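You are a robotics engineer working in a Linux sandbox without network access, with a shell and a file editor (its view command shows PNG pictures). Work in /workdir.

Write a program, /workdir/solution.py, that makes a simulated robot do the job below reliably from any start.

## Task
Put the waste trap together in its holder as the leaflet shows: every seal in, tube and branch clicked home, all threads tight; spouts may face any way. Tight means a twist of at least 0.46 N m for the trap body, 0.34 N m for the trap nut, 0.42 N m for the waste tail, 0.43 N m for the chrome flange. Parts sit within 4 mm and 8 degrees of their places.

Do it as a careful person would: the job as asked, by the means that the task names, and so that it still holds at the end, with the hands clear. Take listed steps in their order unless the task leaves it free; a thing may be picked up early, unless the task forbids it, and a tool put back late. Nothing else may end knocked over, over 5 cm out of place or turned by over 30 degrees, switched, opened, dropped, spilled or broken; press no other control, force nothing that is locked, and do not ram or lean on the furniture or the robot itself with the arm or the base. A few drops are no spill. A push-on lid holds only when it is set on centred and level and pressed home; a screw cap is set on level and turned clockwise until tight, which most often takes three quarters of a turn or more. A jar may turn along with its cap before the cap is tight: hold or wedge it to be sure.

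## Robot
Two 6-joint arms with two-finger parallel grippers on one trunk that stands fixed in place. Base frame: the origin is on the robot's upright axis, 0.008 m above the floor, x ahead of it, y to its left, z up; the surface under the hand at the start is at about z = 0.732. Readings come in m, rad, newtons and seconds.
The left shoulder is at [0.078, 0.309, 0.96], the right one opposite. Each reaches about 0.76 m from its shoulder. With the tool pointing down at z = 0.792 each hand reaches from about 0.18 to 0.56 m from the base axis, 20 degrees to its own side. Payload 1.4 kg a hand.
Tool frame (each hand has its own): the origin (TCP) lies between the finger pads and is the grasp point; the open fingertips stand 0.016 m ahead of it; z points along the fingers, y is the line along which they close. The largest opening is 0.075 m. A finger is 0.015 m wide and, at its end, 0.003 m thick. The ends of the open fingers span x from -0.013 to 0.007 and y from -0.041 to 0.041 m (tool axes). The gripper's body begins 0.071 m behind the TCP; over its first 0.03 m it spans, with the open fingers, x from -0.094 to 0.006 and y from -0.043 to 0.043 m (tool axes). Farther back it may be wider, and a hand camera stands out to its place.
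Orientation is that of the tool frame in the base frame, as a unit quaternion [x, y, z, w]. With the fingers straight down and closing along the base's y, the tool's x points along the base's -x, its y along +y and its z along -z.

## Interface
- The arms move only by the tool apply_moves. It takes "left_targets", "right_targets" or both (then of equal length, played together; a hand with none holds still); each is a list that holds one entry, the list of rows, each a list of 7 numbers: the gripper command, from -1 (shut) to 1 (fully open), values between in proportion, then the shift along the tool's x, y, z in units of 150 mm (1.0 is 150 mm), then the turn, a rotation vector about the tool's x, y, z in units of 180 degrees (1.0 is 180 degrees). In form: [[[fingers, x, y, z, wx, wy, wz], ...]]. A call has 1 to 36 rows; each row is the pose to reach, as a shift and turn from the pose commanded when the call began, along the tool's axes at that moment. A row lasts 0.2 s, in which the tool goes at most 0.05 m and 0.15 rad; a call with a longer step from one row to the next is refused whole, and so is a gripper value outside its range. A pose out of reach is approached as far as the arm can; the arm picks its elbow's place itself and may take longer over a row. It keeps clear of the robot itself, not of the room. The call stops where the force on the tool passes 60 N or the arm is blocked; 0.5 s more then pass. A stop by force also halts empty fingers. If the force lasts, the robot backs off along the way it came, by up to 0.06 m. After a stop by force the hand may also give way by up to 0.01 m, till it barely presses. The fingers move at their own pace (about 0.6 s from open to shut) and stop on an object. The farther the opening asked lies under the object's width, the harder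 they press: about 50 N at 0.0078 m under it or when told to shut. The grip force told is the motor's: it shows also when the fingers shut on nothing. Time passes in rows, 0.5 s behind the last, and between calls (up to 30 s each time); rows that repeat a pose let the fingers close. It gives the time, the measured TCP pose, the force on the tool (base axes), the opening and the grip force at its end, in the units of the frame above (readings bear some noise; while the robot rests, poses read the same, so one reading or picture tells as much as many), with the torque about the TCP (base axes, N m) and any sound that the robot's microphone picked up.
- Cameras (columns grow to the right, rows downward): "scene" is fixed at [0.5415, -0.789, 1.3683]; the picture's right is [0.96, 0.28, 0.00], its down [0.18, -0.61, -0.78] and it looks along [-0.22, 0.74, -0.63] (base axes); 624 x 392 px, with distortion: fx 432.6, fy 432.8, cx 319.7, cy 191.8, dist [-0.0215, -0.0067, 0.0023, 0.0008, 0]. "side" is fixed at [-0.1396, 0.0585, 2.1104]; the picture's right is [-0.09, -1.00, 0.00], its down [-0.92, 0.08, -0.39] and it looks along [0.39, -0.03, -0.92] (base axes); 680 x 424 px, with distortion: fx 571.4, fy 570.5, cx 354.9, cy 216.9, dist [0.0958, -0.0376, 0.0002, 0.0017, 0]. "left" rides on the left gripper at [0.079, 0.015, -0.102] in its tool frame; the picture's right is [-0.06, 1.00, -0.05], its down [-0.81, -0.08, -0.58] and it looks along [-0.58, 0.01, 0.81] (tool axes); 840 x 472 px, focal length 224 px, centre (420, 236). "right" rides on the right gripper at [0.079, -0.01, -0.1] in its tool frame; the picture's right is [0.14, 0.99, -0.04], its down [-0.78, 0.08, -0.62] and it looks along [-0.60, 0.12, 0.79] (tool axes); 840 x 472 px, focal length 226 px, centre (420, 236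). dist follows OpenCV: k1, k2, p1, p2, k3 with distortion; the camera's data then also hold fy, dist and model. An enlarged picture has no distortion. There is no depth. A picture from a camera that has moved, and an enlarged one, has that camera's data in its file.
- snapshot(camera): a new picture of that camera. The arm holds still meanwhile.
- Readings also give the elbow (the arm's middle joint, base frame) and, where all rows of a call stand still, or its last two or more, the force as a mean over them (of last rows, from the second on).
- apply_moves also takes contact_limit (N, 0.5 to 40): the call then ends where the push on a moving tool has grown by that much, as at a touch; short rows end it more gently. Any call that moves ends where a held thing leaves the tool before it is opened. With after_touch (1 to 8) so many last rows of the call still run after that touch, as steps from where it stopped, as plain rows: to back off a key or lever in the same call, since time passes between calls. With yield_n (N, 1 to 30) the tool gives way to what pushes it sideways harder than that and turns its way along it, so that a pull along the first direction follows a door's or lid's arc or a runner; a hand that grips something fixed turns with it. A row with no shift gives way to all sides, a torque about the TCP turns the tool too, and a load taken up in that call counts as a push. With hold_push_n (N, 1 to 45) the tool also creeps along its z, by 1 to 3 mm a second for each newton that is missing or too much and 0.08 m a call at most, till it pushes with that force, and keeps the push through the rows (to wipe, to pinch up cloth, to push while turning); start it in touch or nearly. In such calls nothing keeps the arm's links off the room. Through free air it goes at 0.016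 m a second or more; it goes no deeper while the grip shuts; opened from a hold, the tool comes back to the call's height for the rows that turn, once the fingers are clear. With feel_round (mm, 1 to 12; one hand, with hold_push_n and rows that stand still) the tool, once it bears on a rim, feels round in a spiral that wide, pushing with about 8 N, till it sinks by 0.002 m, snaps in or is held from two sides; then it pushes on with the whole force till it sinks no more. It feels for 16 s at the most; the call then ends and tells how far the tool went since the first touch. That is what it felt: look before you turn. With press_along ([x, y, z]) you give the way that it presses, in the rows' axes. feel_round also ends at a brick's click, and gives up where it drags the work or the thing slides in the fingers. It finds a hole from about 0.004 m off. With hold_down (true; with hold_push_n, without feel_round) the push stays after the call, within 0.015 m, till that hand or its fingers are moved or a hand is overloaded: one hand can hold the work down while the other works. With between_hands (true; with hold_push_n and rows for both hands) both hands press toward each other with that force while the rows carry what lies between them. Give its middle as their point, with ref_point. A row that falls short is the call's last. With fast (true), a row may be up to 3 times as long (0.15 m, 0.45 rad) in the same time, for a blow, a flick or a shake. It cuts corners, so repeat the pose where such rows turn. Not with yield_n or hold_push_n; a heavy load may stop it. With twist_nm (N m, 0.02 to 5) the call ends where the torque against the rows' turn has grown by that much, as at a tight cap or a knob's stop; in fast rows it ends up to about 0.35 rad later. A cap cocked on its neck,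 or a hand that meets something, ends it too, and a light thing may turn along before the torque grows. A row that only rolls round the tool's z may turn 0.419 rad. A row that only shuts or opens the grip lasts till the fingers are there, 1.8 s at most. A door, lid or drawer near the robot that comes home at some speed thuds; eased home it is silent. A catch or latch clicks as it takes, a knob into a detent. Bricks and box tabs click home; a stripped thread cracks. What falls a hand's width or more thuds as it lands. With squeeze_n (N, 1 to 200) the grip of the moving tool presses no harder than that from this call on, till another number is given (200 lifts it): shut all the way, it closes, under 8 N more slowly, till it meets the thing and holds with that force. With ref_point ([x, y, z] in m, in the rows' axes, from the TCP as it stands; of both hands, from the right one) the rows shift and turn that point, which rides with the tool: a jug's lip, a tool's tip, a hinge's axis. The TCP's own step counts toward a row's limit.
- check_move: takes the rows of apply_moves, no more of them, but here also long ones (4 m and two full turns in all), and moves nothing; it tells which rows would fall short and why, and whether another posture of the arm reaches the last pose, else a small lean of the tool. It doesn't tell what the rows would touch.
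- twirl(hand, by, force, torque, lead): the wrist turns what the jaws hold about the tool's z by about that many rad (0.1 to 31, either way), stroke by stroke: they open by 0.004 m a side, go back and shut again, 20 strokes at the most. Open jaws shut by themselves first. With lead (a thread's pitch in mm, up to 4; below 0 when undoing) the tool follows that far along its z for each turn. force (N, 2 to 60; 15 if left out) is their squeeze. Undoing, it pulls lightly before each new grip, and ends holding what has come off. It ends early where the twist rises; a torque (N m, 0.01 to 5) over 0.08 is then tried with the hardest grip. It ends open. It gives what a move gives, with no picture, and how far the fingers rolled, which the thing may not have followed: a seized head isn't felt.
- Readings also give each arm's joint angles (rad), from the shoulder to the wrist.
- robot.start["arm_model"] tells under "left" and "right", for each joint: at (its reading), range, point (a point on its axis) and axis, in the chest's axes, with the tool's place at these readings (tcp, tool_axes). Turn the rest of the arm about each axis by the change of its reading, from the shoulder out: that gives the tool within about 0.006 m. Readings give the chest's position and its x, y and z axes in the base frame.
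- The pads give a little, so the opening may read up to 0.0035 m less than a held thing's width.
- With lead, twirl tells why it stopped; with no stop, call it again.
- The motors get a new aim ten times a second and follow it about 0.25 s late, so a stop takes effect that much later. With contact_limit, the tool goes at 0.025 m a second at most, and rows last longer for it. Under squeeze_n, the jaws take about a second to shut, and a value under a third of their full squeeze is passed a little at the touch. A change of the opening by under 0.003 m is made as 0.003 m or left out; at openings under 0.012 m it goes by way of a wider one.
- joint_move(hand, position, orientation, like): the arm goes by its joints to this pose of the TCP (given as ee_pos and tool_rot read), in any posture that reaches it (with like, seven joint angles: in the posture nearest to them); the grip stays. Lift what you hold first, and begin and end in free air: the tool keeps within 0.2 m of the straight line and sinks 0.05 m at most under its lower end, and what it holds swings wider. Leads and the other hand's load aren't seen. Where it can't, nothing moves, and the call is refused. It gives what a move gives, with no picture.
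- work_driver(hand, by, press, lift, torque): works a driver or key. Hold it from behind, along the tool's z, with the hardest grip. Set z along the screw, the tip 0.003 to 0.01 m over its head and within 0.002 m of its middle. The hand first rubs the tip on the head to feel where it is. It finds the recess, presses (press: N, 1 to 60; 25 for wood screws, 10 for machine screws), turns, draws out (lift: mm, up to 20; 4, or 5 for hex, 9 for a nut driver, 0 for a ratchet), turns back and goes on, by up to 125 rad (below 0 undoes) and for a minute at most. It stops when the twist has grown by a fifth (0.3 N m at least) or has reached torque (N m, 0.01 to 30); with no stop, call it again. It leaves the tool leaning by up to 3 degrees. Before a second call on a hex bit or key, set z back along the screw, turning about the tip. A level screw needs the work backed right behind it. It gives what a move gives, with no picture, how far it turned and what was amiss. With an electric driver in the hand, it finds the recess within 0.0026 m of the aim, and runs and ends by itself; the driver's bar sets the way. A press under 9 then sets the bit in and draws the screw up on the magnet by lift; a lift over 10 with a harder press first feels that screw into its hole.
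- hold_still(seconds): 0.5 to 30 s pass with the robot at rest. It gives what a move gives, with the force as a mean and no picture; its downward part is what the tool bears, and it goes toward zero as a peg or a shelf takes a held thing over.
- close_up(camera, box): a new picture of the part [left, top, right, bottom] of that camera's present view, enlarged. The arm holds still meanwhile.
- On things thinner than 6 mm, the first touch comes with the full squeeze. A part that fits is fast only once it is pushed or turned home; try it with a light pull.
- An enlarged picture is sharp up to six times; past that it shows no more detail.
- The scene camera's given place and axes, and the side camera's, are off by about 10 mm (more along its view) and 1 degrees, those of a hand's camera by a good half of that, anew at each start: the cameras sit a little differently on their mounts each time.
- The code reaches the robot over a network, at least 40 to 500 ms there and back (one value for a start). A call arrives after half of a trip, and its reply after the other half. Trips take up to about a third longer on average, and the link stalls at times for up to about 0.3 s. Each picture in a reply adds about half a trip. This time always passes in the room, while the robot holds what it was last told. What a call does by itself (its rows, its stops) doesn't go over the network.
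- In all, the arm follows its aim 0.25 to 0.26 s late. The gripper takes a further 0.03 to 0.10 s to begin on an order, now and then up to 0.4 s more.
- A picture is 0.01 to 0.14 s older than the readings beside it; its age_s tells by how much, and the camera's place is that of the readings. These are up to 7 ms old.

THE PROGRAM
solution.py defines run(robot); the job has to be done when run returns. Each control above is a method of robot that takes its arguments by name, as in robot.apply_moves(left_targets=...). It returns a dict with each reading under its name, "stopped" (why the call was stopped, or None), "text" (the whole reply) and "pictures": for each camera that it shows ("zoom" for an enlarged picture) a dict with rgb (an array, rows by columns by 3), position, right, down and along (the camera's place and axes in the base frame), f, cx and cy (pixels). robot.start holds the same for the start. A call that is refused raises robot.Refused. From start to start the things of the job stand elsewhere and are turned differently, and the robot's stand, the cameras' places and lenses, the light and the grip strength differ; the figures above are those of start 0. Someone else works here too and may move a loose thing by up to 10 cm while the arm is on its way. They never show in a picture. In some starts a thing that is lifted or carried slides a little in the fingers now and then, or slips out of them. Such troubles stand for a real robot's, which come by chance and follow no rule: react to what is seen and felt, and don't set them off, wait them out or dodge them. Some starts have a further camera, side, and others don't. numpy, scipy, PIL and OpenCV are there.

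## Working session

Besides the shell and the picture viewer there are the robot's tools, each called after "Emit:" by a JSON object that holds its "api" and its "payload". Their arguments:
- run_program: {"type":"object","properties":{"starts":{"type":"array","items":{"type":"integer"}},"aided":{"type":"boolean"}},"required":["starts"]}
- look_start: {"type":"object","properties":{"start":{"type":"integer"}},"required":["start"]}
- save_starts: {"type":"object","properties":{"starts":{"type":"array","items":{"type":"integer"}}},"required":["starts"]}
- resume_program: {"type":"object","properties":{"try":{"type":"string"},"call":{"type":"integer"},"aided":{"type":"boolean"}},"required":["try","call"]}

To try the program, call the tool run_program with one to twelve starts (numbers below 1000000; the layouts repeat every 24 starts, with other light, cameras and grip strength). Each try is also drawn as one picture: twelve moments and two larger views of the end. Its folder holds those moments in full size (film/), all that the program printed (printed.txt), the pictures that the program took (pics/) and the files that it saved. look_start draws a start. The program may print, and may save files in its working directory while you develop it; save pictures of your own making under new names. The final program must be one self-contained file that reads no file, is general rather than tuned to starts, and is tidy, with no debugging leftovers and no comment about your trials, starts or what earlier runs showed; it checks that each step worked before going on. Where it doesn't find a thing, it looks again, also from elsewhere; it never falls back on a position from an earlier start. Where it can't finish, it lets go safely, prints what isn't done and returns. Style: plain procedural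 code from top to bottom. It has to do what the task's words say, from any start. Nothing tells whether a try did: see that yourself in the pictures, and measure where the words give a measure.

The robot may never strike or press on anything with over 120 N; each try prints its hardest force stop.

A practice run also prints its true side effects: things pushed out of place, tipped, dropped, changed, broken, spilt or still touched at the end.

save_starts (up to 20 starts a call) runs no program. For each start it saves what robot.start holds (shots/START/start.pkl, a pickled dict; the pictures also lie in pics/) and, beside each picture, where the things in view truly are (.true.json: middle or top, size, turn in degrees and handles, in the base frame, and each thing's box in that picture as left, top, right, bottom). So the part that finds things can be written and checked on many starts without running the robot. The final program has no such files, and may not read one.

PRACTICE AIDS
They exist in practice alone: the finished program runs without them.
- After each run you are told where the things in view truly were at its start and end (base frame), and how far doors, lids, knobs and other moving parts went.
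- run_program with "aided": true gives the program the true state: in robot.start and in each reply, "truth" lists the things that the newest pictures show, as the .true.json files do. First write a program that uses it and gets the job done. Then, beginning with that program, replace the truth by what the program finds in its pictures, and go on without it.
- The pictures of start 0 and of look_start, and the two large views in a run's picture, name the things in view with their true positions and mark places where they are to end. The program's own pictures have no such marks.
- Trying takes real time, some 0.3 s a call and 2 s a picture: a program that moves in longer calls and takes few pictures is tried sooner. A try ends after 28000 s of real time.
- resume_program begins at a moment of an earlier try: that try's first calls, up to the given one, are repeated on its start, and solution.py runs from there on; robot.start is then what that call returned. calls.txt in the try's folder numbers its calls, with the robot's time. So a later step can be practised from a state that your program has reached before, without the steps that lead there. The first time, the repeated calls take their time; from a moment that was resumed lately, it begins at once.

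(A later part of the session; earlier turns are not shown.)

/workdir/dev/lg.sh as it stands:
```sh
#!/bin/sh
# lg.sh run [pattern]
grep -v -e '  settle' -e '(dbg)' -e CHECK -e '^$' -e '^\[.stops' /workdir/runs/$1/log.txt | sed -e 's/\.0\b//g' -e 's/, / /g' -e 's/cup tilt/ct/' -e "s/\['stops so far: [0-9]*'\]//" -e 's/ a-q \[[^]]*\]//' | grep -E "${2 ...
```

Emit:
{"api": "run_program", "payload": {"starts": [48,50,52,53,55,59,60,62,63,64,65,70], "aided": true}}

```text
start 48: the program ran to its end; ended at 1371 s after 742 calls; force stops 0; side effects: none; picture: runs/042_start48/film.png
truly, at the start (base frame, m): black cup seal middle [0.354, 0.117, 0.753], turned -95.0 degrees; red pipe seal middle [0.288, -0.23, 0.753], turned -101.0 degrees; yellow slip ring middle [0.47, 0.197, 0.753], turned -84.0 degrees; blue washer middle [0.368, -0.338, 0.753], turned 91.0 degrees; overflow collar middle [0.471, -0.38, 0.753], turned -71.0 degrees; orange sink seal middle [0.379, 0.215, 0.754], turned -108.0 degrees; basin stopper middle [0.462, 0.126, 0.757], turned 157.0 degrees; trap body middle [0.453, -0.124, 0.775], turned -47.0 degrees; dip tube middle [0.563, 0.231, 0.759], turned -6.0 degrees; trap nut middle [0.309, -0.168, 0.755], turned -14.0 degrees; hose branch middle [0.526, 0.086, 0.771], turned -9.0 degrees; waste tail middle [0.463, 0.345, 0.764], turned -130.0 degrees; chrome flange middle [0.352, -0.079, 0.757], turned 10.0 degrees; trap cup middle [0.459, -0.029, 0.769], turned -101.0 degrees; green work board middle [0.417, -0.021, 0.745], turned -101.0 degrees; numbered head middle [0.643, 0.528, 0.841], turned -101.0 degrees
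truly, at the end (base frame, m): black cup seal middle [0.459, -0.029, 0.781], turned -124.0 degrees; red pipe seal middle [0.459, -0.029, 0.851], turned -126.0 degrees; yellow slip ring middle [0.459, -0.03, 0.855], turned -63.0 degrees; blue washer middle [0.459, -0.028, 0.917], turned 98.0 degrees; overflow collar middle [0.468, -0.025, 0.947], turned 27.0 degrees; orange sink seal middle [0.459, -0.029, 0.96], turned -152.0 degrees; basin stopper middle [0.459, -0.03, 0.975], turned 139.0 degrees; trap body middle [0.451, -0.022, 0.815], turned 138.0 degrees; dip tube middle [0.459, -0.029, 0.856], turned -88.0 degrees; trap nut middle [0.459, -0.029, 0.849], turned 155.0 degrees; hose branch middle [0.468, -0.022, 0.903], turned 37.0 degrees; waste tail middle [0.459, -0.029, 0.94], turned -30.0 degrees; chrome flange middle [0.459, -0.029, 0.957], turned 164.0 degrees

start 50: the program ran to its end; ended at 824 s after 431 calls; force stops 0; side effects: none; picture: runs/042_start50/film.png
truly, at the start (base frame, m): black cup seal middle [0.288, 0.15, 0.752], turned -68.0 degrees; red pipe seal middle [0.371, -0.193, 0.753], turned -82.0 degrees; yellow slip ring middle [0.361, 0.271, 0.752], turned 104.0 degrees; blue washer middle [0.482, -0.262, 0.752], turned -77.0 degrees; overflow collar middle [0.554, 0.019, 0.752], turned 3.0 degrees; orange sink seal middle [0.271, 0.25, 0.753], turned -66.0 degrees; basin stopper middle [0.346, 0.323, 0.756], turned 172.0 degrees; trap body middle [0.444, -0.068, 0.775], turned 38.0 degrees; dip tube middle [0.421, 0.227, 0.758], turned 45.0 degrees; trap nut middle [0.485, -0.149, 0.754], turned 29.0 degrees; hose branch middle [0.483, 0.359, 0.77], turned -131.0 degrees; waste tail middle [0.36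, 0.169, 0.763], turned -79.0 degrees; chrome flange middle [0.284, 0.056, 0.756], turned 3.0 degrees; trap cup middle [0.447, 0.058, 0.768], turned -77.0 degrees; green work board middle [0.405, 0.049, 0.745], turned -77.0 degrees; leaflet middle [0.696, 0.074, 0.864], turned -78.0 degrees
truly, at the end (base frame, m): black cup seal middle [0.446, 0.057, 0.78], turned -45.0 degrees; red pipe seal middle [0.446, 0.058, 0.85], turned -59.0 degrees; yellow slip ring middle [0.447, 0.057, 0.854], turned 106.0 degrees; blue washer middle [0.447, 0.057, 0.917], turned 2.0 degrees; overflow collar middle [0.554, 0.019, 0.752], turned 3.0 degrees; orange sink seal middle [0.271, 0.25, 0.753], turned -66.0 degrees; basin stopper middle [0.346, 0.323, 0.756], turned 172.0 degrees; trap body middle [0.435, 0.055, 0.815], turned -169.0 degrees; dip tube middle [0.446, 0.057, 0.855], turned -66.0 degrees; trap nut middle [0.446, 0.057, 0.849], turned -149.0 degrees; hose branch middle [0.435, 0.056, 0.903], turned -174.0 degrees; waste tail middle [0.328, 0.082, 0.763], turned -39.0 degrees; chrome flange middle [0.281, 0.055, 0.756], turned 0.0 degrees; numbered head middle [0.393, 0.642, 0.841], turned -77.0 degrees; tamper guard middle [0.393, 0.642, 0.839], turned -77.0 degrees; scrap tray middle [0.464, 0.528, 0.742], turned -88.0 degrees

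start 52: the program ran to its end; ended at 1417 s after 784 calls; force stops 0; side effects: none; picture: runs/042_start52/film.png
truly, at the start (base frame, m): black cup seal middle [0.418, 0.21, 0.754], turned 74.0 degrees; red pipe seal middle [0.363, -0.143, 0.755], turned 95.0 degrees; yellow slip ring middle [0.522, 0.296, 0.754], turned 52.0 degrees; blue washer middle [0.449, -0.245, 0.754], turned 96.0 degrees; overflow collar middle [0.609, -0.015, 0.754], turned 17.0 degrees; orange sink seal middle [0.433, 0.307, 0.755], turned -89.0 degrees; basin stopper middle [0.597, 0.401, 0.758], turned -108.0 degrees; trap body middle [0.514, -0.063, 0.777], turned 128.0 degrees; dip tube middle [0.609, 0.172, 0.76], turned 144.0 degrees; trap nut middle [0.38, 0.025, 0.756], turned -103.0 degrees; hose branch middle [0.542, 0.21, 0.772], turned -110.0 degrees; waste tail middle [0.361, -0.246, 0.765], turned -175.0 degrees; chrome flange middle [0.377, 0.354, 0.758], turned -160.0 degrees; green work board middle [0.484, 0.073, 0.747], turned -98.0 degrees; trap cup middle [0.526, 0.067, 0.77], turned -98.0 degrees
truly, at the end (base frame, m): black cup seal middle [0.526, 0.067, 0.782], turned -25.0 degrees; red pipe seal middle [0.526, 0.068, 0.852], turned 129.0 degrees; yellow slip ring middle [0.526, 0.067, 0.857], turned 17.0 degrees; blue washer middle [0.526, 0.068, 0.919], turned 120.0 degrees; overflow collar middle [0.535, 0.067, 0.949], turned -7.0 degrees; orange sink seal middle [0.526, 0.067, 0.962], turned -171.0 degrees; basin stopper middle [0.526, 0.067, 0.976], turned -141.0 degrees; trap body middle [0.533, 0.058, 0.817], turned -52.0 degrees; dip tube middle [0.526, 0.067, 0.858], turned -146.0 degrees; trap nut middle [0.526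, 0.067, 0.851], turned 81.0 degrees; hose branch middle [0.517, 0.06, 0.905], turned -143.0 degrees; waste tail middle [0.526, 0.067, 0.942], turned 23.0 degrees; chrome flange middle [0.526, 0.067, 0.959], turned -73.0 degrees

start 53: the program ran to its end; ended at 1030 s after 550 calls; force stops 0; side effects: none; picture: runs/042_start53/film.png
truly, at the start (base frame, m): black cup seal middle [0.416, 0.198, 0.752], turned -81.0 degrees; red pipe seal middle [0.462, -0.152, 0.753], turned 96.0 degrees; yellow slip ring middle [0.499, 0.311, 0.752], turned 96.0 degrees; blue washer middle [0.573, -0.23, 0.752], turned 94.0 degrees; overflow collar middle [0.678, -0.193, 0.752], turned 26.0 degrees; orange sink seal middle [0.402, 0.298, 0.753], turned 104.0 degrees; basin stopper middle [0.586, 0.442, 0.756], turned -57.0 degrees; trap body middle [0.572, -0.059, 0.775], turned 152.0 degrees; dip tube middle [0.587, 0.313, 0.758], turned -161.0 degrees; trap nut middle [0.43, 0.067, 0.754], turned 21.0 degrees; hose branch middle [0.493, 0.432, 0.77], turned -127.0 degrees; waste tail middle [0.647, 0.245, 0.763], turned -48.0 degrees; chrome flange middle [0.435, -0.22, 0.756], turned 139.0 degrees; green work board middle [0.521, 0.086, 0.745], turned -83.0 degrees; trap cup middle [0.563, 0.091, 0.768], turned -83.0 degrees
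truly, at the end (base frame, m): black cup seal middle [0.551, 0.085, 0.78], turned -77.0 degrees; red pipe seal middle [0.55, 0.086, 0.85], turned 129.0 degrees; yellow slip ring middle [0.551, 0.085, 0.855], turned 46.0 degrees; blue washer middle [0.546, -0.239, 0.752], turned 106.0 degrees; overflow collar middle [0.656, -0.202, 0.752], turned 24.0 degrees; orange sink seal middle [0.396, 0.297, 0.753], turned 103.0 degrees; basin stopper middle [0.584, 0.435, 0.756], turned -59.0 degrees; trap body middle [0.561, 0.081, 0.815], turned -26.0 degrees; dip tube middle [0.551, 0.085, 0.856], turned -140.0 degrees; trap nut middle [0.551, 0.085, 0.849], turned -151.0 degrees; hose branch middle [0.541, 0.092, 0.903], turned 145.0 degrees; waste tail middle [0.64, 0.237, 0.763], turned -50.0 degrees; chrome flange middle [0.412, -0.221, 0.756], turned 137.0 degrees; numbered head middle [0.564, 0.678, 0.841], turned -83.0 degrees; tamper guard middle [0.564, 0.678, 0.839], turned -83.0 degrees

start 55: the program ran to its end; ended at 1424 s after 696 calls; force stops 0; side effects: none; picture: runs/042_start55/film.png
truly, at the start (base frame, m): black cup seal middle [0.304, 0.113, 0.754], turned 114.0 degrees; red pipe seal middle [0.393, 0.218, 0.754], turned 77.0 degrees; yellow slip ring middle [0.329, -0.243, 0.754], turned -87.0 degrees; blue washer middle [0.432, -0.325, 0.754], turned 99.0 degrees; overflow collar middle [0.556, -0.109, 0.754], turned -114.0 degrees; orange sink seal middle [0.296, 0.212, 0.755], turned 120.0 degrees; basin stopper middle [0.463, 0.359, 0.758], turned 162.0 degrees; trap body middle [0.441, -0.214, 0.776], turned 57.0 degrees; dip tube middle [0.333, 0.039, 0.76], turned -119.0 degrees; trap nut middle [0.291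, -0.18, 0.756], turned 1.0 degrees; hose branch middle [0.505, 0.094, 0.772], turned 41.0 degrees; waste tail middle [0.493, 0.295, 0.765], turned 71.0 degrees; chrome flange middle [0.278, -0.367, 0.758], turned 83.0 degrees; numbered head middle [0.47, 0.582, 0.842], turned -85.0 degrees; tamper guard middle [0.47, 0.582, 0.841], turned -85.0 degrees; scrap tray middle [0.467, 0.469, 0.744], turned -91.0 degrees
truly, at the end (base frame, m): black cup seal middle [0.443, -0.004, 0.782], turned 53.0 degrees; red pipe seal middle [0.443, -0.004, 0.852], turned 102.0 degrees; yellow slip ring middle [0.443, -0.003, 0.856], turned -146.0 degrees; blue washer middle [0.443, -0.004, 0.918], turned -179.0 degrees; overflow collar middle [0.556, -0.109, 0.754], turned -114.0 degrees; orange sink seal middle [0.296, 0.212, 0.755], turned 120.0 degrees; basin stopper middle [0.463, 0.359, 0.758], turned 162.0 degrees; trap body middle [0.443, -0.015, 0.816], turned -92.0 degrees; dip tube middle [0.443, -0.004, 0.857], turned -76.0 degrees; trap nut middle [0.443, -0.004, 0.85], turned -155.0 degrees; hose branch middle [0.454, 0.001, 0.904], turned 23.0 degrees; waste tail middle [0.569, 0.2, 0.76], turned 130.0 degrees; chrome flange middle [0.278, -0.367, 0.758], turned 83.0 degrees; numbered head middle [0.47, 0.582, 0.842], turned -85.0 degrees; tamper guard middle [0.47, 0.582, 0.841], turned -85.0 degrees; scrap tray middle [0.467, 0.469, 0.744], turned -91.0 degrees

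start 59: the program ran to its end; ended at 1316 s after 780 calls; force stops 0; side effects: none; picture: runs/042_start59/film.png
truly, at the start (base frame, m): black cup seal middle [0.427, 0.183, 0.759], turned 82.0 degrees; red pipe seal middle [0.483, -0.169, 0.759], turned -57.0 degrees; yellow slip ring middle [0.502, 0.295, 0.759], turned 125.0 degrees; blue washer middle [0.408, 0.278, 0.759], turned -76.0 degrees; overflow collar middle [0.713, -0.212, 0.759], turned 174.0 degrees; orange sink seal middle [0.593, -0.241, 0.76], turned -82.0 degrees; basin stopper middle [0.492, 0.108, 0.762], turned -135.0 degrees; trap body middle [0.45, -0.01, 0.781], turned -29.0 degrees; dip tube middle [0.558, 0.416, 0.765], turned -135.0 degrees; trap nut middle [0.554, -0.119, 0.761], turned -151.0 degrees; hose branch middle [0.363, 0.412, 0.777], turned 12.0 degrees; waste tail middle [0.649, 0.177, 0.77], turned 77.0 degrees; chrome flange middle [0.476, -0.26, 0.763], turned 6.0 degrees; green work board middle [0.532, 0.072, 0.751], turned -81.0 degrees; trap cup middle [0.573, 0.079, 0.775], turned -81.0 degrees
truly, at the end (base frame, m): black cup seal middle [0.574, 0.079, 0.787], turned 120.0 degrees; red pipe seal middle [0.574, 0.079, 0.856], turned -25.0 degrees; yellow slip ring middle [0.574, 0.079, 0.861], turned 135.0 degrees; blue washer middle [0.574, 0.079, 0.923], turned -72.0 degrees; overflow collar middle [0.564, 0.078, 0.953], turned -176.0 degrees; orange sink seal middle [0.574, 0.079, 0.966], turned 18.0 degrees; basin stopper middle [0.574, 0.079, 0.981], turned -159.0 degrees; trap body middle [0.564, 0.085, 0.821], turned 148.0 degrees; dip tube middle [0.574, 0.079, 0.862], turned 81.0 degrees; trap nut middle [0.574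, 0.079, 0.855], turned 43.0 degrees; hose branch middle [0.582, 0.07, 0.909], turned -48.0 degrees; waste tail middle [0.574, 0.079, 0.946], turned -125.0 degrees; chrome flange middle [0.574, 0.079, 0.963], turned -154.0 degrees; numbered head middle [0.554, 0.666, 0.847], turned -81.0 degrees; tamper guard middle [0.554, 0.666, 0.846], turned -81.0 degrees

start 60: the program ran to its end; ended at 1319 s after 715 calls; force stops 0; side effects: none; picture: runs/042_start60/film.png
truly, at the start (base frame, m): black cup seal middle [0.364, 0.243, 0.764], turned 78.0 degrees; red pipe seal middle [0.441, -0.101, 0.764], turned -78.0 degrees; yellow slip ring middle [0.44, 0.365, 0.764], turned 92.0 degrees; blue washer middle [0.553, -0.172, 0.764], turned 115.0 degrees; overflow collar middle [0.665, -0.139, 0.764], turned -71.0 degrees; orange sink seal middle [0.345, 0.343, 0.765], turned -78.0 degrees; basin stopper middle [0.571, 0.345, 0.767], turned 160.0 degrees; trap body middle [0.371, 0.113, 0.786], turned -32.0 degrees; dip tube middle [0.452, 0.515, 0.77], turned -134.0 degrees; trap nut middle [0.454, 0.016, 0.766], turned -29.0 degrees; hose branch middle [0.29, 0.388, 0.782], turned -153.0 degrees; waste tail middle [0.255, 0.481, 0.775], turned -117.0 degrees; chrome flange middle [0.419, -0.204, 0.768], turned 46.0 degrees; green work board middle [0.478, 0.142, 0.756], turned -78.0 degrees; trap cup middle [0.52, 0.151, 0.78], turned -78.0 degrees
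truly, at the end (base frame, m): black cup seal middle [0.52, 0.151, 0.792], turned 74.0 degrees; red pipe seal middle [0.52, 0.15, 0.861], turned -56.0 degrees; yellow slip ring middle [0.52, 0.151, 0.866], turned 106.0 degrees; blue washer middle [0.52, 0.15, 0.928], turned 136.0 degrees; overflow collar middle [0.528, 0.148, 0.958], turned -21.0 degrees; orange sink seal middle [0.519, 0.151, 0.971], turned -34.0 degrees; basin stopper middle [0.52, 0.151, 0.985], turned 146.0 degrees; trap body middle [0.51, 0.156, 0.826], turned 152.0 degrees; dip tube middle [0.52, 0.151, 0.867], turned 96.0 degrees; trap nut middle [0.52, 0.151, 0.86], turned 164.0 degrees; hose branch middle [0.508, 0.149, 0.914], turned -174.0 degrees; waste tail middle [0.52, 0.151, 0.951], turned -63.0 degrees; chrome flange middle [0.52, 0.151, 0.968], turned -45.0 degrees; numbered head middle [0.469, 0.735, 0.852], turned -78.0 degrees; tamper guard middle [0.469, 0.735, 0.851], turned -78.0 degrees; scrap tray middle [0.465, 0.629, 0.754], turned -93.0 degrees

start 62: the program ran to its end; ended at 1759 s after 828 calls; force stops 0; side effects: none; picture: runs/042_start62/film.png
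truly, at the start (base frame, m): black cup seal middle [0.408, 0.018, 0.771], turned -113.0 degrees; red pipe seal middle [0.325, -0.324, 0.771], turned -136.0 degrees; yellow slip ring middle [0.531, 0.092, 0.771], turned -90.0 degrees; blue washer middle [0.389, -0.436, 0.771], turned -85.0 degrees; overflow collar middle [0.477, -0.434, 0.771], turned -153.0 degrees; orange sink seal middle [0.434, 0.116, 0.772], turned -123.0 degrees; basin stopper middle [0.664, 0.132, 0.774], turned -99.0 degrees; trap body middle [0.458, -0.24, 0.793], turned -9.0 degrees; dip tube middle [0.486, -0.011, 0.777], turned 134.0 degrees; trap nut middle [0.301, -0.172, 0.773], turned -83.0 degrees; hose branch middle [0.584, -0.006, 0.789], turned -69.0 degrees; waste tail middle [0.445, 0.205, 0.782], turned -13.0 degrees; chrome flange middle [0.269, -0.388, 0.775], turned 154.0 degrees; green work board middle [0.466, -0.125, 0.763], turned -104.0 degrees; trap cup middle [0.507, -0.136, 0.787], turned -104.0 degrees; numbered head middle [0.722, 0.41, 0.859], turned -104.0 degrees
truly, at the end (base frame, m): black cup seal middle [0.507, -0.135, 0.799], turned -169.0 degrees; yellow slip ring middle [0.508, -0.135, 0.873], turned -142.0 degrees; blue washer middle [0.507, -0.135, 0.935], turned 4.0 degrees; overflow collar middle [0.501, -0.143, 0.965], turned -121.0 degrees; orange sink seal middle [0.507, -0.135, 0.978], turned -117.0 degrees; basin stopper middle [0.507, -0.136, 0.993], turned -131.0 degrees; trap body middle [0.496, -0.132, 0.833], turned 166.0 degrees; dip tube middle [0.507, -0.135, 0.874], turned 4.0 degrees; trap nut middle [0.507, -0.135, 0.867], turned 74.0 degrees; hose branch middle [0.51, -0.146, 0.921], turned -76.0 degrees; waste tail middle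 [0.507, -0.135, 0.958], turned 146.0 degrees; chrome flange middle [0.507, -0.135, 0.975], turned 131.0 degrees

start 63: the program ran to its end; ended at 1369 s after 586 calls; force stops 0; side effects: st cup tipped; picture: runs/042_start63/film.png
truly, at the start (base frame, m): black cup seal middle [0.382, 0.159, 0.753], turned 64.0 degrees; red pipe seal middle [0.357, -0.193, 0.753], turned -77.0 degrees; yellow slip ring middle [0.483, 0.253, 0.753], turned -115.0 degrees; blue washer middle [0.448, -0.292, 0.753], turned -100.0 degrees; overflow collar middle [0.564, -0.247, 0.753], turned 73.0 degrees; orange sink seal middle [0.394, 0.259, 0.754], turned -101.0 degrees; basin stopper middle [0.613, 0.323, 0.757], turned -100.0 degrees; trap body middle [0.46, -0.151, 0.775], turned 29.0 degrees; dip tube middle [0.634, 0.257, 0.759], turned 135.0 degrees; trap nut middle [0.409, -0.08, 0.755], turned 114.0 degrees; hose branch middle [0.36, 0.386, 0.771], turned 147.0 degrees; waste tail middle [0.54, 0.338, 0.764], turned -21.0 degrees; chrome flange middle [0.323, -0.019, 0.757], turned -91.0 degrees; green work board middle [0.462, 0.029, 0.745], turned -94.0 degrees; trap cup middle [0.504, 0.027, 0.769], turned -94.0 degrees
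truly, at the end (base frame, m): black cup seal middle [0.515, 0.082, 0.787], turned -46.0 degrees; red pipe seal middle [0.552, 0.138, 0.77], turned 21.0 degrees; yellow slip ring middle [0.557, 0.146, 0.767], turned 151.0 degrees; blue washer middle [0.448, -0.292, 0.753], turned -100.0 degrees; overflow collar middle [0.564, -0.247, 0.753], turned 73.0 degrees; orange sink seal middle [0.394, 0.259, 0.754], turned -101.0 degrees; basin stopper middle [0.613, 0.323, 0.757], turned -100.0 degrees; trap body middle [0.524, 0.114, 0.774], turned 153.0 degrees; dip tube middle [0.555, 0.142, 0.769], turned -160.0 degrees; trap nut middle [0.554, 0.141, 0.77], turned 113.0 degrees; hose branch middle [0.36, 0.386, 0.771], turned 147.0 degrees; waste tail middle [0.54, 0.338, 0.764], turned -21.0 degrees; chrome flange middle [0.323, -0.019, 0.757], turned -91.0 degrees; numbered head middle [0.617, 0.602, 0.841], turned -94.0 degrees; tamper guard middle [0.617, 0.602, 0.84], turned -94.0 degrees

start 64: the program ran to its end; ended at 1573 s after 803 calls; force stops 0; side effects: none; picture: runs/042_start64/film.png
truly, at the start (base frame, m): black cup seal middle [0.325, 0.179, 0.76], turned 108.0 degrees; red pipe seal middle [0.422, 0.282, 0.761], turned -116.0 degrees; yellow slip ring middle [0.334, -0.173, 0.76], turned -67.0 degrees; blue washer middle [0.427, -0.262, 0.76], turned -89.0 degrees; overflow collar middle [0.548, -0.031, 0.76], turned -170.0 degrees; orange sink seal middle [0.326, 0.283, 0.761], turned 68.0 degrees; basin stopper middle [0.335, 0.116, 0.764], turned -57.0 degrees; trap body middle [0.439, -0.121, 0.783], turned -24.0 degrees; dip tube middle [0.354, 0.023, 0.766], turned 168.0 degrees; trap nut middle [0.316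, -0.042, 0.762], turned 92.0 degrees; hose branch middle [0.398, 0.408, 0.778], turned -47.0 degrees; waste tail middle [0.326, 0.409, 0.771], turned 94.0 degrees; chrome flange middle [0.263, -0.273, 0.764], turned -171.0 degrees; green work board middle [0.416, 0.057, 0.753], turned -89.0 degrees; trap cup middle [0.458, 0.058, 0.776], turned -89.0 degrees; leaflet middle [0.711, 0.053, 0.872], turned -88.0 degrees
truly, at the end (base frame, m): black cup seal middle [0.459, 0.058, 0.788], turned 94.0 degrees; red pipe seal middle [0.459, 0.058, 0.858], turned -115.0 degrees; yellow slip ring middle [0.459, 0.058, 0.862], turned -54.0 degrees; blue washer middle [0.459, 0.058, 0.924], turned -3.0 degrees; overflow collar middle [0.45, 0.064, 0.954], turned 150.0 degrees; orange sink seal middle [0.459, 0.058, 0.967], turned 110.0 degrees; basin stopper middle [0.459, 0.058, 0.982], turned 105.0 degrees; trap body middle [0.448, 0.061, 0.822], turned 165.0 degrees; dip tube middle [0.459, 0.058, 0.863], turned 74.0 degrees; trap nut middle [0.459, 0.058, 0.856], turned -72.0 degrees; hose branch middle [0.448, 0.061, 0.91], turned 165.0 degrees; waste tail middle [0.459, 0.058, 0.947], turned 180.0 degrees; chrome flange middle [0.459, 0.058, 0.964], turned 52.0 degrees; numbered head middle [0.526, 0.641, 0.848], turned -89.0 degrees; tamper guard middle [0.526, 0.641, 0.847], turned -89.0 degrees

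start 65: the program ran to its end; ended at 647 s after 296 calls; force stops 0; side effects: none; picture: runs/042_start65/film.png
truly, at the start (base frame, m): black cup seal middle [0.428, 0.114, 0.757], turned -86.0 degrees; red pipe seal middle [0.547, 0.188, 0.757], turned 79.0 degrees; yellow slip ring middle [0.341, -0.228, 0.757], turned -82.0 degrees; blue washer middle [0.41, -0.339, 0.757], turned -104.0 degrees; overflow collar middle [0.484, -0.344, 0.757], turned 33.0 degrees; orange sink seal middle [0.452, 0.213, 0.758], turned -104.0 degrees; basin stopper middle [0.648, 0.076, 0.761], turned -136.0 degrees; trap body middle [0.448, -0.239, 0.779], turned -77.0 degrees; dip tube middle [0.539, 0.111, 0.763], turned 83.0 degrees; trap nut middle [0.364, -0.136, 0.759], turned 15.0 degrees; hose branch middle [0.386, -0.018, 0.775], turned 112.0 degrees; waste tail middle [0.671, 0.287, 0.768], turned -89.0 degrees; chrome flange middle [0.257, -0.336, 0.761], turned 41.0 degrees; green work board middle [0.481, -0.027, 0.749], turned -104.0 degrees; trap cup middle [0.523, -0.038, 0.773], turned -104.0 degrees
truly, at the end (base frame, m): black cup seal middle [0.523, -0.037, 0.785], turned -141.0 degrees; red pipe seal middle [0.547, 0.188, 0.757], turned 79.0 degrees; yellow slip ring middle [0.342, -0.227, 0.757], turned -82.0 degrees; blue washer middle [0.41, -0.339, 0.757], turned -104.0 degrees; overflow collar middle [0.485, -0.344, 0.757], turned 33.0 degrees; orange sink seal middle [0.452, 0.213, 0.758], turned -104.0 degrees; basin stopper middle [0.648, 0.076, 0.761], turned -136.0 degrees; trap body middle [0.514, -0.03, 0.819], turned 141.0 degrees; dip tube middle [0.56, 0.104, 0.763], turned -148.0 degrees; trap nut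 middle [0.365, -0.136, 0.759], turned 15.0 degrees; hose branch middle [0.386, -0.018, 0.775], turned 112.0 degrees; waste tail middle [0.671, 0.288, 0.768], turned -89.0 degrees; chrome flange middle [0.257, -0.336, 0.761], turned 41.0 degrees

start 70: the program ran to its end; ended at 1241 s after 683 calls; force stops 0; side effects: none; picture: runs/042_start70/film.png
truly, at the start (base frame, m): black cup seal middle [0.347, 0.176, 0.765], turned -60.0 degrees; red pipe seal middle [0.388, -0.175, 0.765], turned -84.0 degrees; yellow slip ring middle [0.429, 0.288, 0.765], turned 81.0 degrees; blue washer middle [0.334, 0.276, 0.765], turned 107.0 degrees; overflow collar middle [0.58, 0.125, 0.765], turned 94.0 degrees; orange sink seal middle [0.494, -0.253, 0.766], turned -77.0 degrees; basin stopper middle [0.574, 0.199, 0.769], turned 120.0 degrees; trap body middle [0.495, -0.155, 0.787], turned 19.0 degrees; dip tube middle [0.524, 0.276, 0.771], turned -63.0 degrees; trap nut middle [0.338, 0.062, 0.767], turned 57.0 degrees; hose branch middle [0.564, 0.403, 0.783], turned 29.0 degrees; waste tail middle [0.441, 0.376, 0.776], turned -67.0 degrees; chrome flange middle [0.444, -0.058, 0.769], turned -25.0 degrees; green work board middle [0.449, 0.064, 0.757], turned -84.0 degrees; trap cup middle [0.492, 0.068, 0.781], turned -84.0 degrees
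truly, at the end (base frame, m): black cup seal middle [0.492, 0.068, 0.793], turned -28.0 degrees; red pipe seal middle [0.491, 0.069, 0.863], turned -45.0 degrees; yellow slip ring middle [0.493, 0.069, 0.867], turned 75.0 degrees; blue washer middle [0.491, 0.068, 0.929], turned 122.0 degrees; overflow collar middle [0.488, 0.076, 0.959], turned 124.0 degrees; orange sink seal middle [0.492, 0.069, 0.972], turned -25.0 degrees; basin stopper middle [0.492, 0.068, 0.987], turned 101.0 degrees; trap body middle [0.481, 0.065, 0.827], turned -161.0 degrees; dip tube middle [0.492, 0.068, 0.868], turned 77.0 degrees; trap nut middle [0.492, 0.068, 0.861], turned -129.0 degrees; hose branch middle [0.503, 0.067, 0.915], turned -7.0 degrees; waste tail middle [0.492, 0.068, 0.952], turned 64.0 degrees; chrome flange middle [0.492, 0.068, 0.969], turned 152.0 degrees; numbered head middle [0.501, 0.655, 0.853], turned -84.0 degrees; tamper guard middle [0.501, 0.655, 0.852], turned -84.0 degrees
```

```bash
cd /workdir; for s in 48 50 52 53 55 59 60 62 63 64 65 70; do [ -f runs/042_start$s/sv.pkl ] && cp runs/042_start$s/sv.pkl dev/sv/$s.pkl; done; for s in 50 53 55 63 65; do echo "== $s"; sh dev/lg.sh 042_start$s 'ERR|TEST|RIGHT|SEARCHED|CRASH' 125 | grep -v 'slipped out' | sed 's/ERR Mishap: the //' | head -24; done
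```

```text
== 50
#152 grasp missed the dip tube.
#195 TEST drop from [409 19 232]
#203 SEARCHED dip tube true [380 -28 772] tilt 0 beyond -135 found ([3 -1 3] 0)
#295 TEST drop from [464 10 206]
#305 SEARCHED trap nut true [492 -43 749] tilt 0 beyond -105 found ([1 1 1] 0)
#412 TEST drop from [376 107 291]
#420 SEARCHED waste tail true [325 94 757] tilt 180 beyond -110 found ([168 -148 6] 90)
#424 waste tail is not where it was.
#430 SEARCHED waste tail true [325 94 757] tilt 180 beyond -110 found ([304 -109 3] 104)
#430 waste tail is out of reach.
#430 waste tail is out of reach.
#430 waste tail is out of reach.
#430 waste tail is out of reach.
#430 waste tail is out of reach.
#430 waste tail is out of reach.
#430 ERR Stopped: the waste tail could not be fitted. Not done: waste tail overflow collar orange sink seal chrome flange bas
== 53
#72 TEST drop from [517 104 116]
#80 SEARCHED black cup seal true [489 156 739] tilt 0 beyond -147 found ([4 0 -4] 0)
#234 TEST drop from [519 -29 221]
#244 SEARCHED red pipe seal true [513 -83 738] tilt 0 beyond -142 found ([-2 4 6] 0)
#374 TEST drop from [520 236 242]
#382 SEARCHED hose branch true [570 247 756] tilt 82 beyond -107 found ([-2 12 4] 82)
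#412 hose branch is not where it was.
#418 SEARCHED hose branch true [373 92 755] tilt 82 beyond -24 found ([10 1 7] 82)
#428 grasp missed the hose branch.
#472 TEST tip T [-6 -7 -17] t11 ct11
#485 blue washer sticks fast.
#487 blue washer is not where it was.
#493 SEARCHED blue washer true [561 -231 739] tilt 0 beyond -61 found ([-14 -3 8] 0)
#499 grasp missed the blue washer.
#509 grasp missed the blue washer.
#519 grasp missed the blue washer.
#529 grasp missed the blue washer.
#539 grasp missed the blue washer.
#549 grasp missed the blue washer.
#549 ERR Stopped: the blue washer could not be fitted. Not done: blue washer waste tail overflow collar orange sink seal chro
== 55
#95 grasp missed the trap body.
#97 trap body is not where it was.
#103 SEARCHED trap body true [410 -178 775] tilt 0 beyond -167 found ([2 -12 2] 0)
#185 TEST drop from [456 -57 227]
#193 SEARCHED dip tube true [469 -111 779] tilt 0 beyond -102 found ([-36 213 -14] 90)
#197 dip tube is not where it was.
#209 SEARCHED dip tube true [469 -111 779] tilt 0 beyond -102 found ([108 289 -14] 90)
#211 dip tube is not where it was.
#229 SEARCHED dip tube true [469 -111 779] tilt 0 beyond -102 found ([108 296 -16] 90)
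#231 dip tube is not where it was.
#249 SEARCHED dip tube true [469 -111 779] tilt 0 beyond -102 found ([108 297 -14] 90)
#251 dip tube is not where it was.
#282 SEARCHED dip tube true [469 -111 779] tilt 0 beyond -102 found ([2 7 1] 0)
#416 red pipe seal does not sit in its place.
#426 grasp missed the red pipe seal.
#504 TEST drop from [344 -51 204]
#514 SEARCHED trap nut true [330 -106 755] tilt 0 beyond -105 found ([2 0 2] 0)
#631 TEST drop from [440 159 306]
#639 SEARCHED waste tail true [559 208 760] tilt 143 beyond 17 found ([-11 -4 10] 0)
#641 waste tail is not where it was.
#647 SEARCHED waste tail true [559 208 760] tilt 143 beyond 17 found ([-10 0 0] 0)
#649 waste tail is not where it was.
#655 SEARCHED waste tail true [559 208 760] tilt 143 beyond 17 found ([-14 -10 6] 180)
#661 waste tail is not where it was.
== 63
#109 TEST drop from [462 -48 155]
#117 SEARCHED trap body true [458 -113 766] tilt 0 beyond -159 found ([-6 -3 4] 0)
#363 SEARCHED red pipe seal true [498 34 878] tilt 32 beyond -126 found ([2 1 -0] 33)
#373 grasp missed the red pipe seal.
#404 TEST drop from [508 172 178]
#412 SEARCHED yellow slip ring true [509 213 736] tilt 0 beyond -124 found ([-4 3 1] 0)
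#513 SEARCHED trap nut true [534 103 755] tilt 104 beyond -94 found ([-45 -68 100] 1)
#513 trap does not stand as it did.
#513 RIGHT 104
#525 trap is not upright in its holder.
#525 RIGHT 104
#537 trap is not upright in its holder.
#537 RIGHT 104
#549 trap is not upright in its holder.
#549 RIGHT 104
#561 trap is not upright in its holder.
#561 RIGHT 104
#573 trap is not upright in its holder.
#573 RIGHT 104
#585 trap is not upright in its holder.
#585 ERR Stopped: the trap nut could not be fitted. Not done: trap nut hose branch blue washer waste tail overflow collar ora
== 65
#210 TEST drop from [500 -48 205]
#225 SEARCHED dip tube true [553 96 760] tilt 90 beyond -130 found ([55 -234 7] 90)
#244 grasp missed the dip tube.
#246 dip tube cannot be gripped as planned.
#257 grasp missed the dip tube.
#268 grasp missed the dip tube.
#278 grasp missed the dip tube.
#284 grasp missed the dip tube.
#295 grasp missed the dip tube.
#295 ERR Stopped: the dip tube could not be fitted. Not done: dip tube red pipe seal yellow slip ring trap nut hose branch bl
```

```bash
cd /workdir && wc -l src/*.py && ls runs | tail -15 && cat dev/mk.sh dev/lg.sh
```

```text
    96 src/a_kin.py
   259 src/b_arm.py
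    63 src/d_shape.py
   261 src/e_fit.py
   113 src/f_cal.py
   252 src/g_find.py
   281 src/h_plan.py
    90 src/i_survey.py
   308 src/j_work.py
   478 src/k_fit.py
    18 src/z_main.py
  2219 total
041_start43
041_start44
041_start6
042_start48
042_start50
042_start52
042_start53
042_start55
042_start59
042_start60
042_start62
042_start63
042_start64
042_start65
042_start70
#!/bin/sh
# usage: mk.sh dev/eN.py  -> solution.py = src + debug hooks + experiment
cd /workdir; cat src/[a-z]_*.py dev/dbg.py "$@" > solution.py; python3 -m py_compile solution.py
#!/bin/sh
# lg.sh run [pattern]
grep -v -e '  settle' -e '(dbg)' -e CHECK -e '^$' -e '^\[.stops' /workdir/runs/$1/log.txt | sed -e 's/\.0\b//g' -e 's/, / /g' -e 's/cup tilt/ct/' -e "s/\['stops so far: [0-9]*'\]//" -e 's/ a-q \[[^]]*\]//' | grep -E "${2:-.}" | cut -c1-${3:-130}
```

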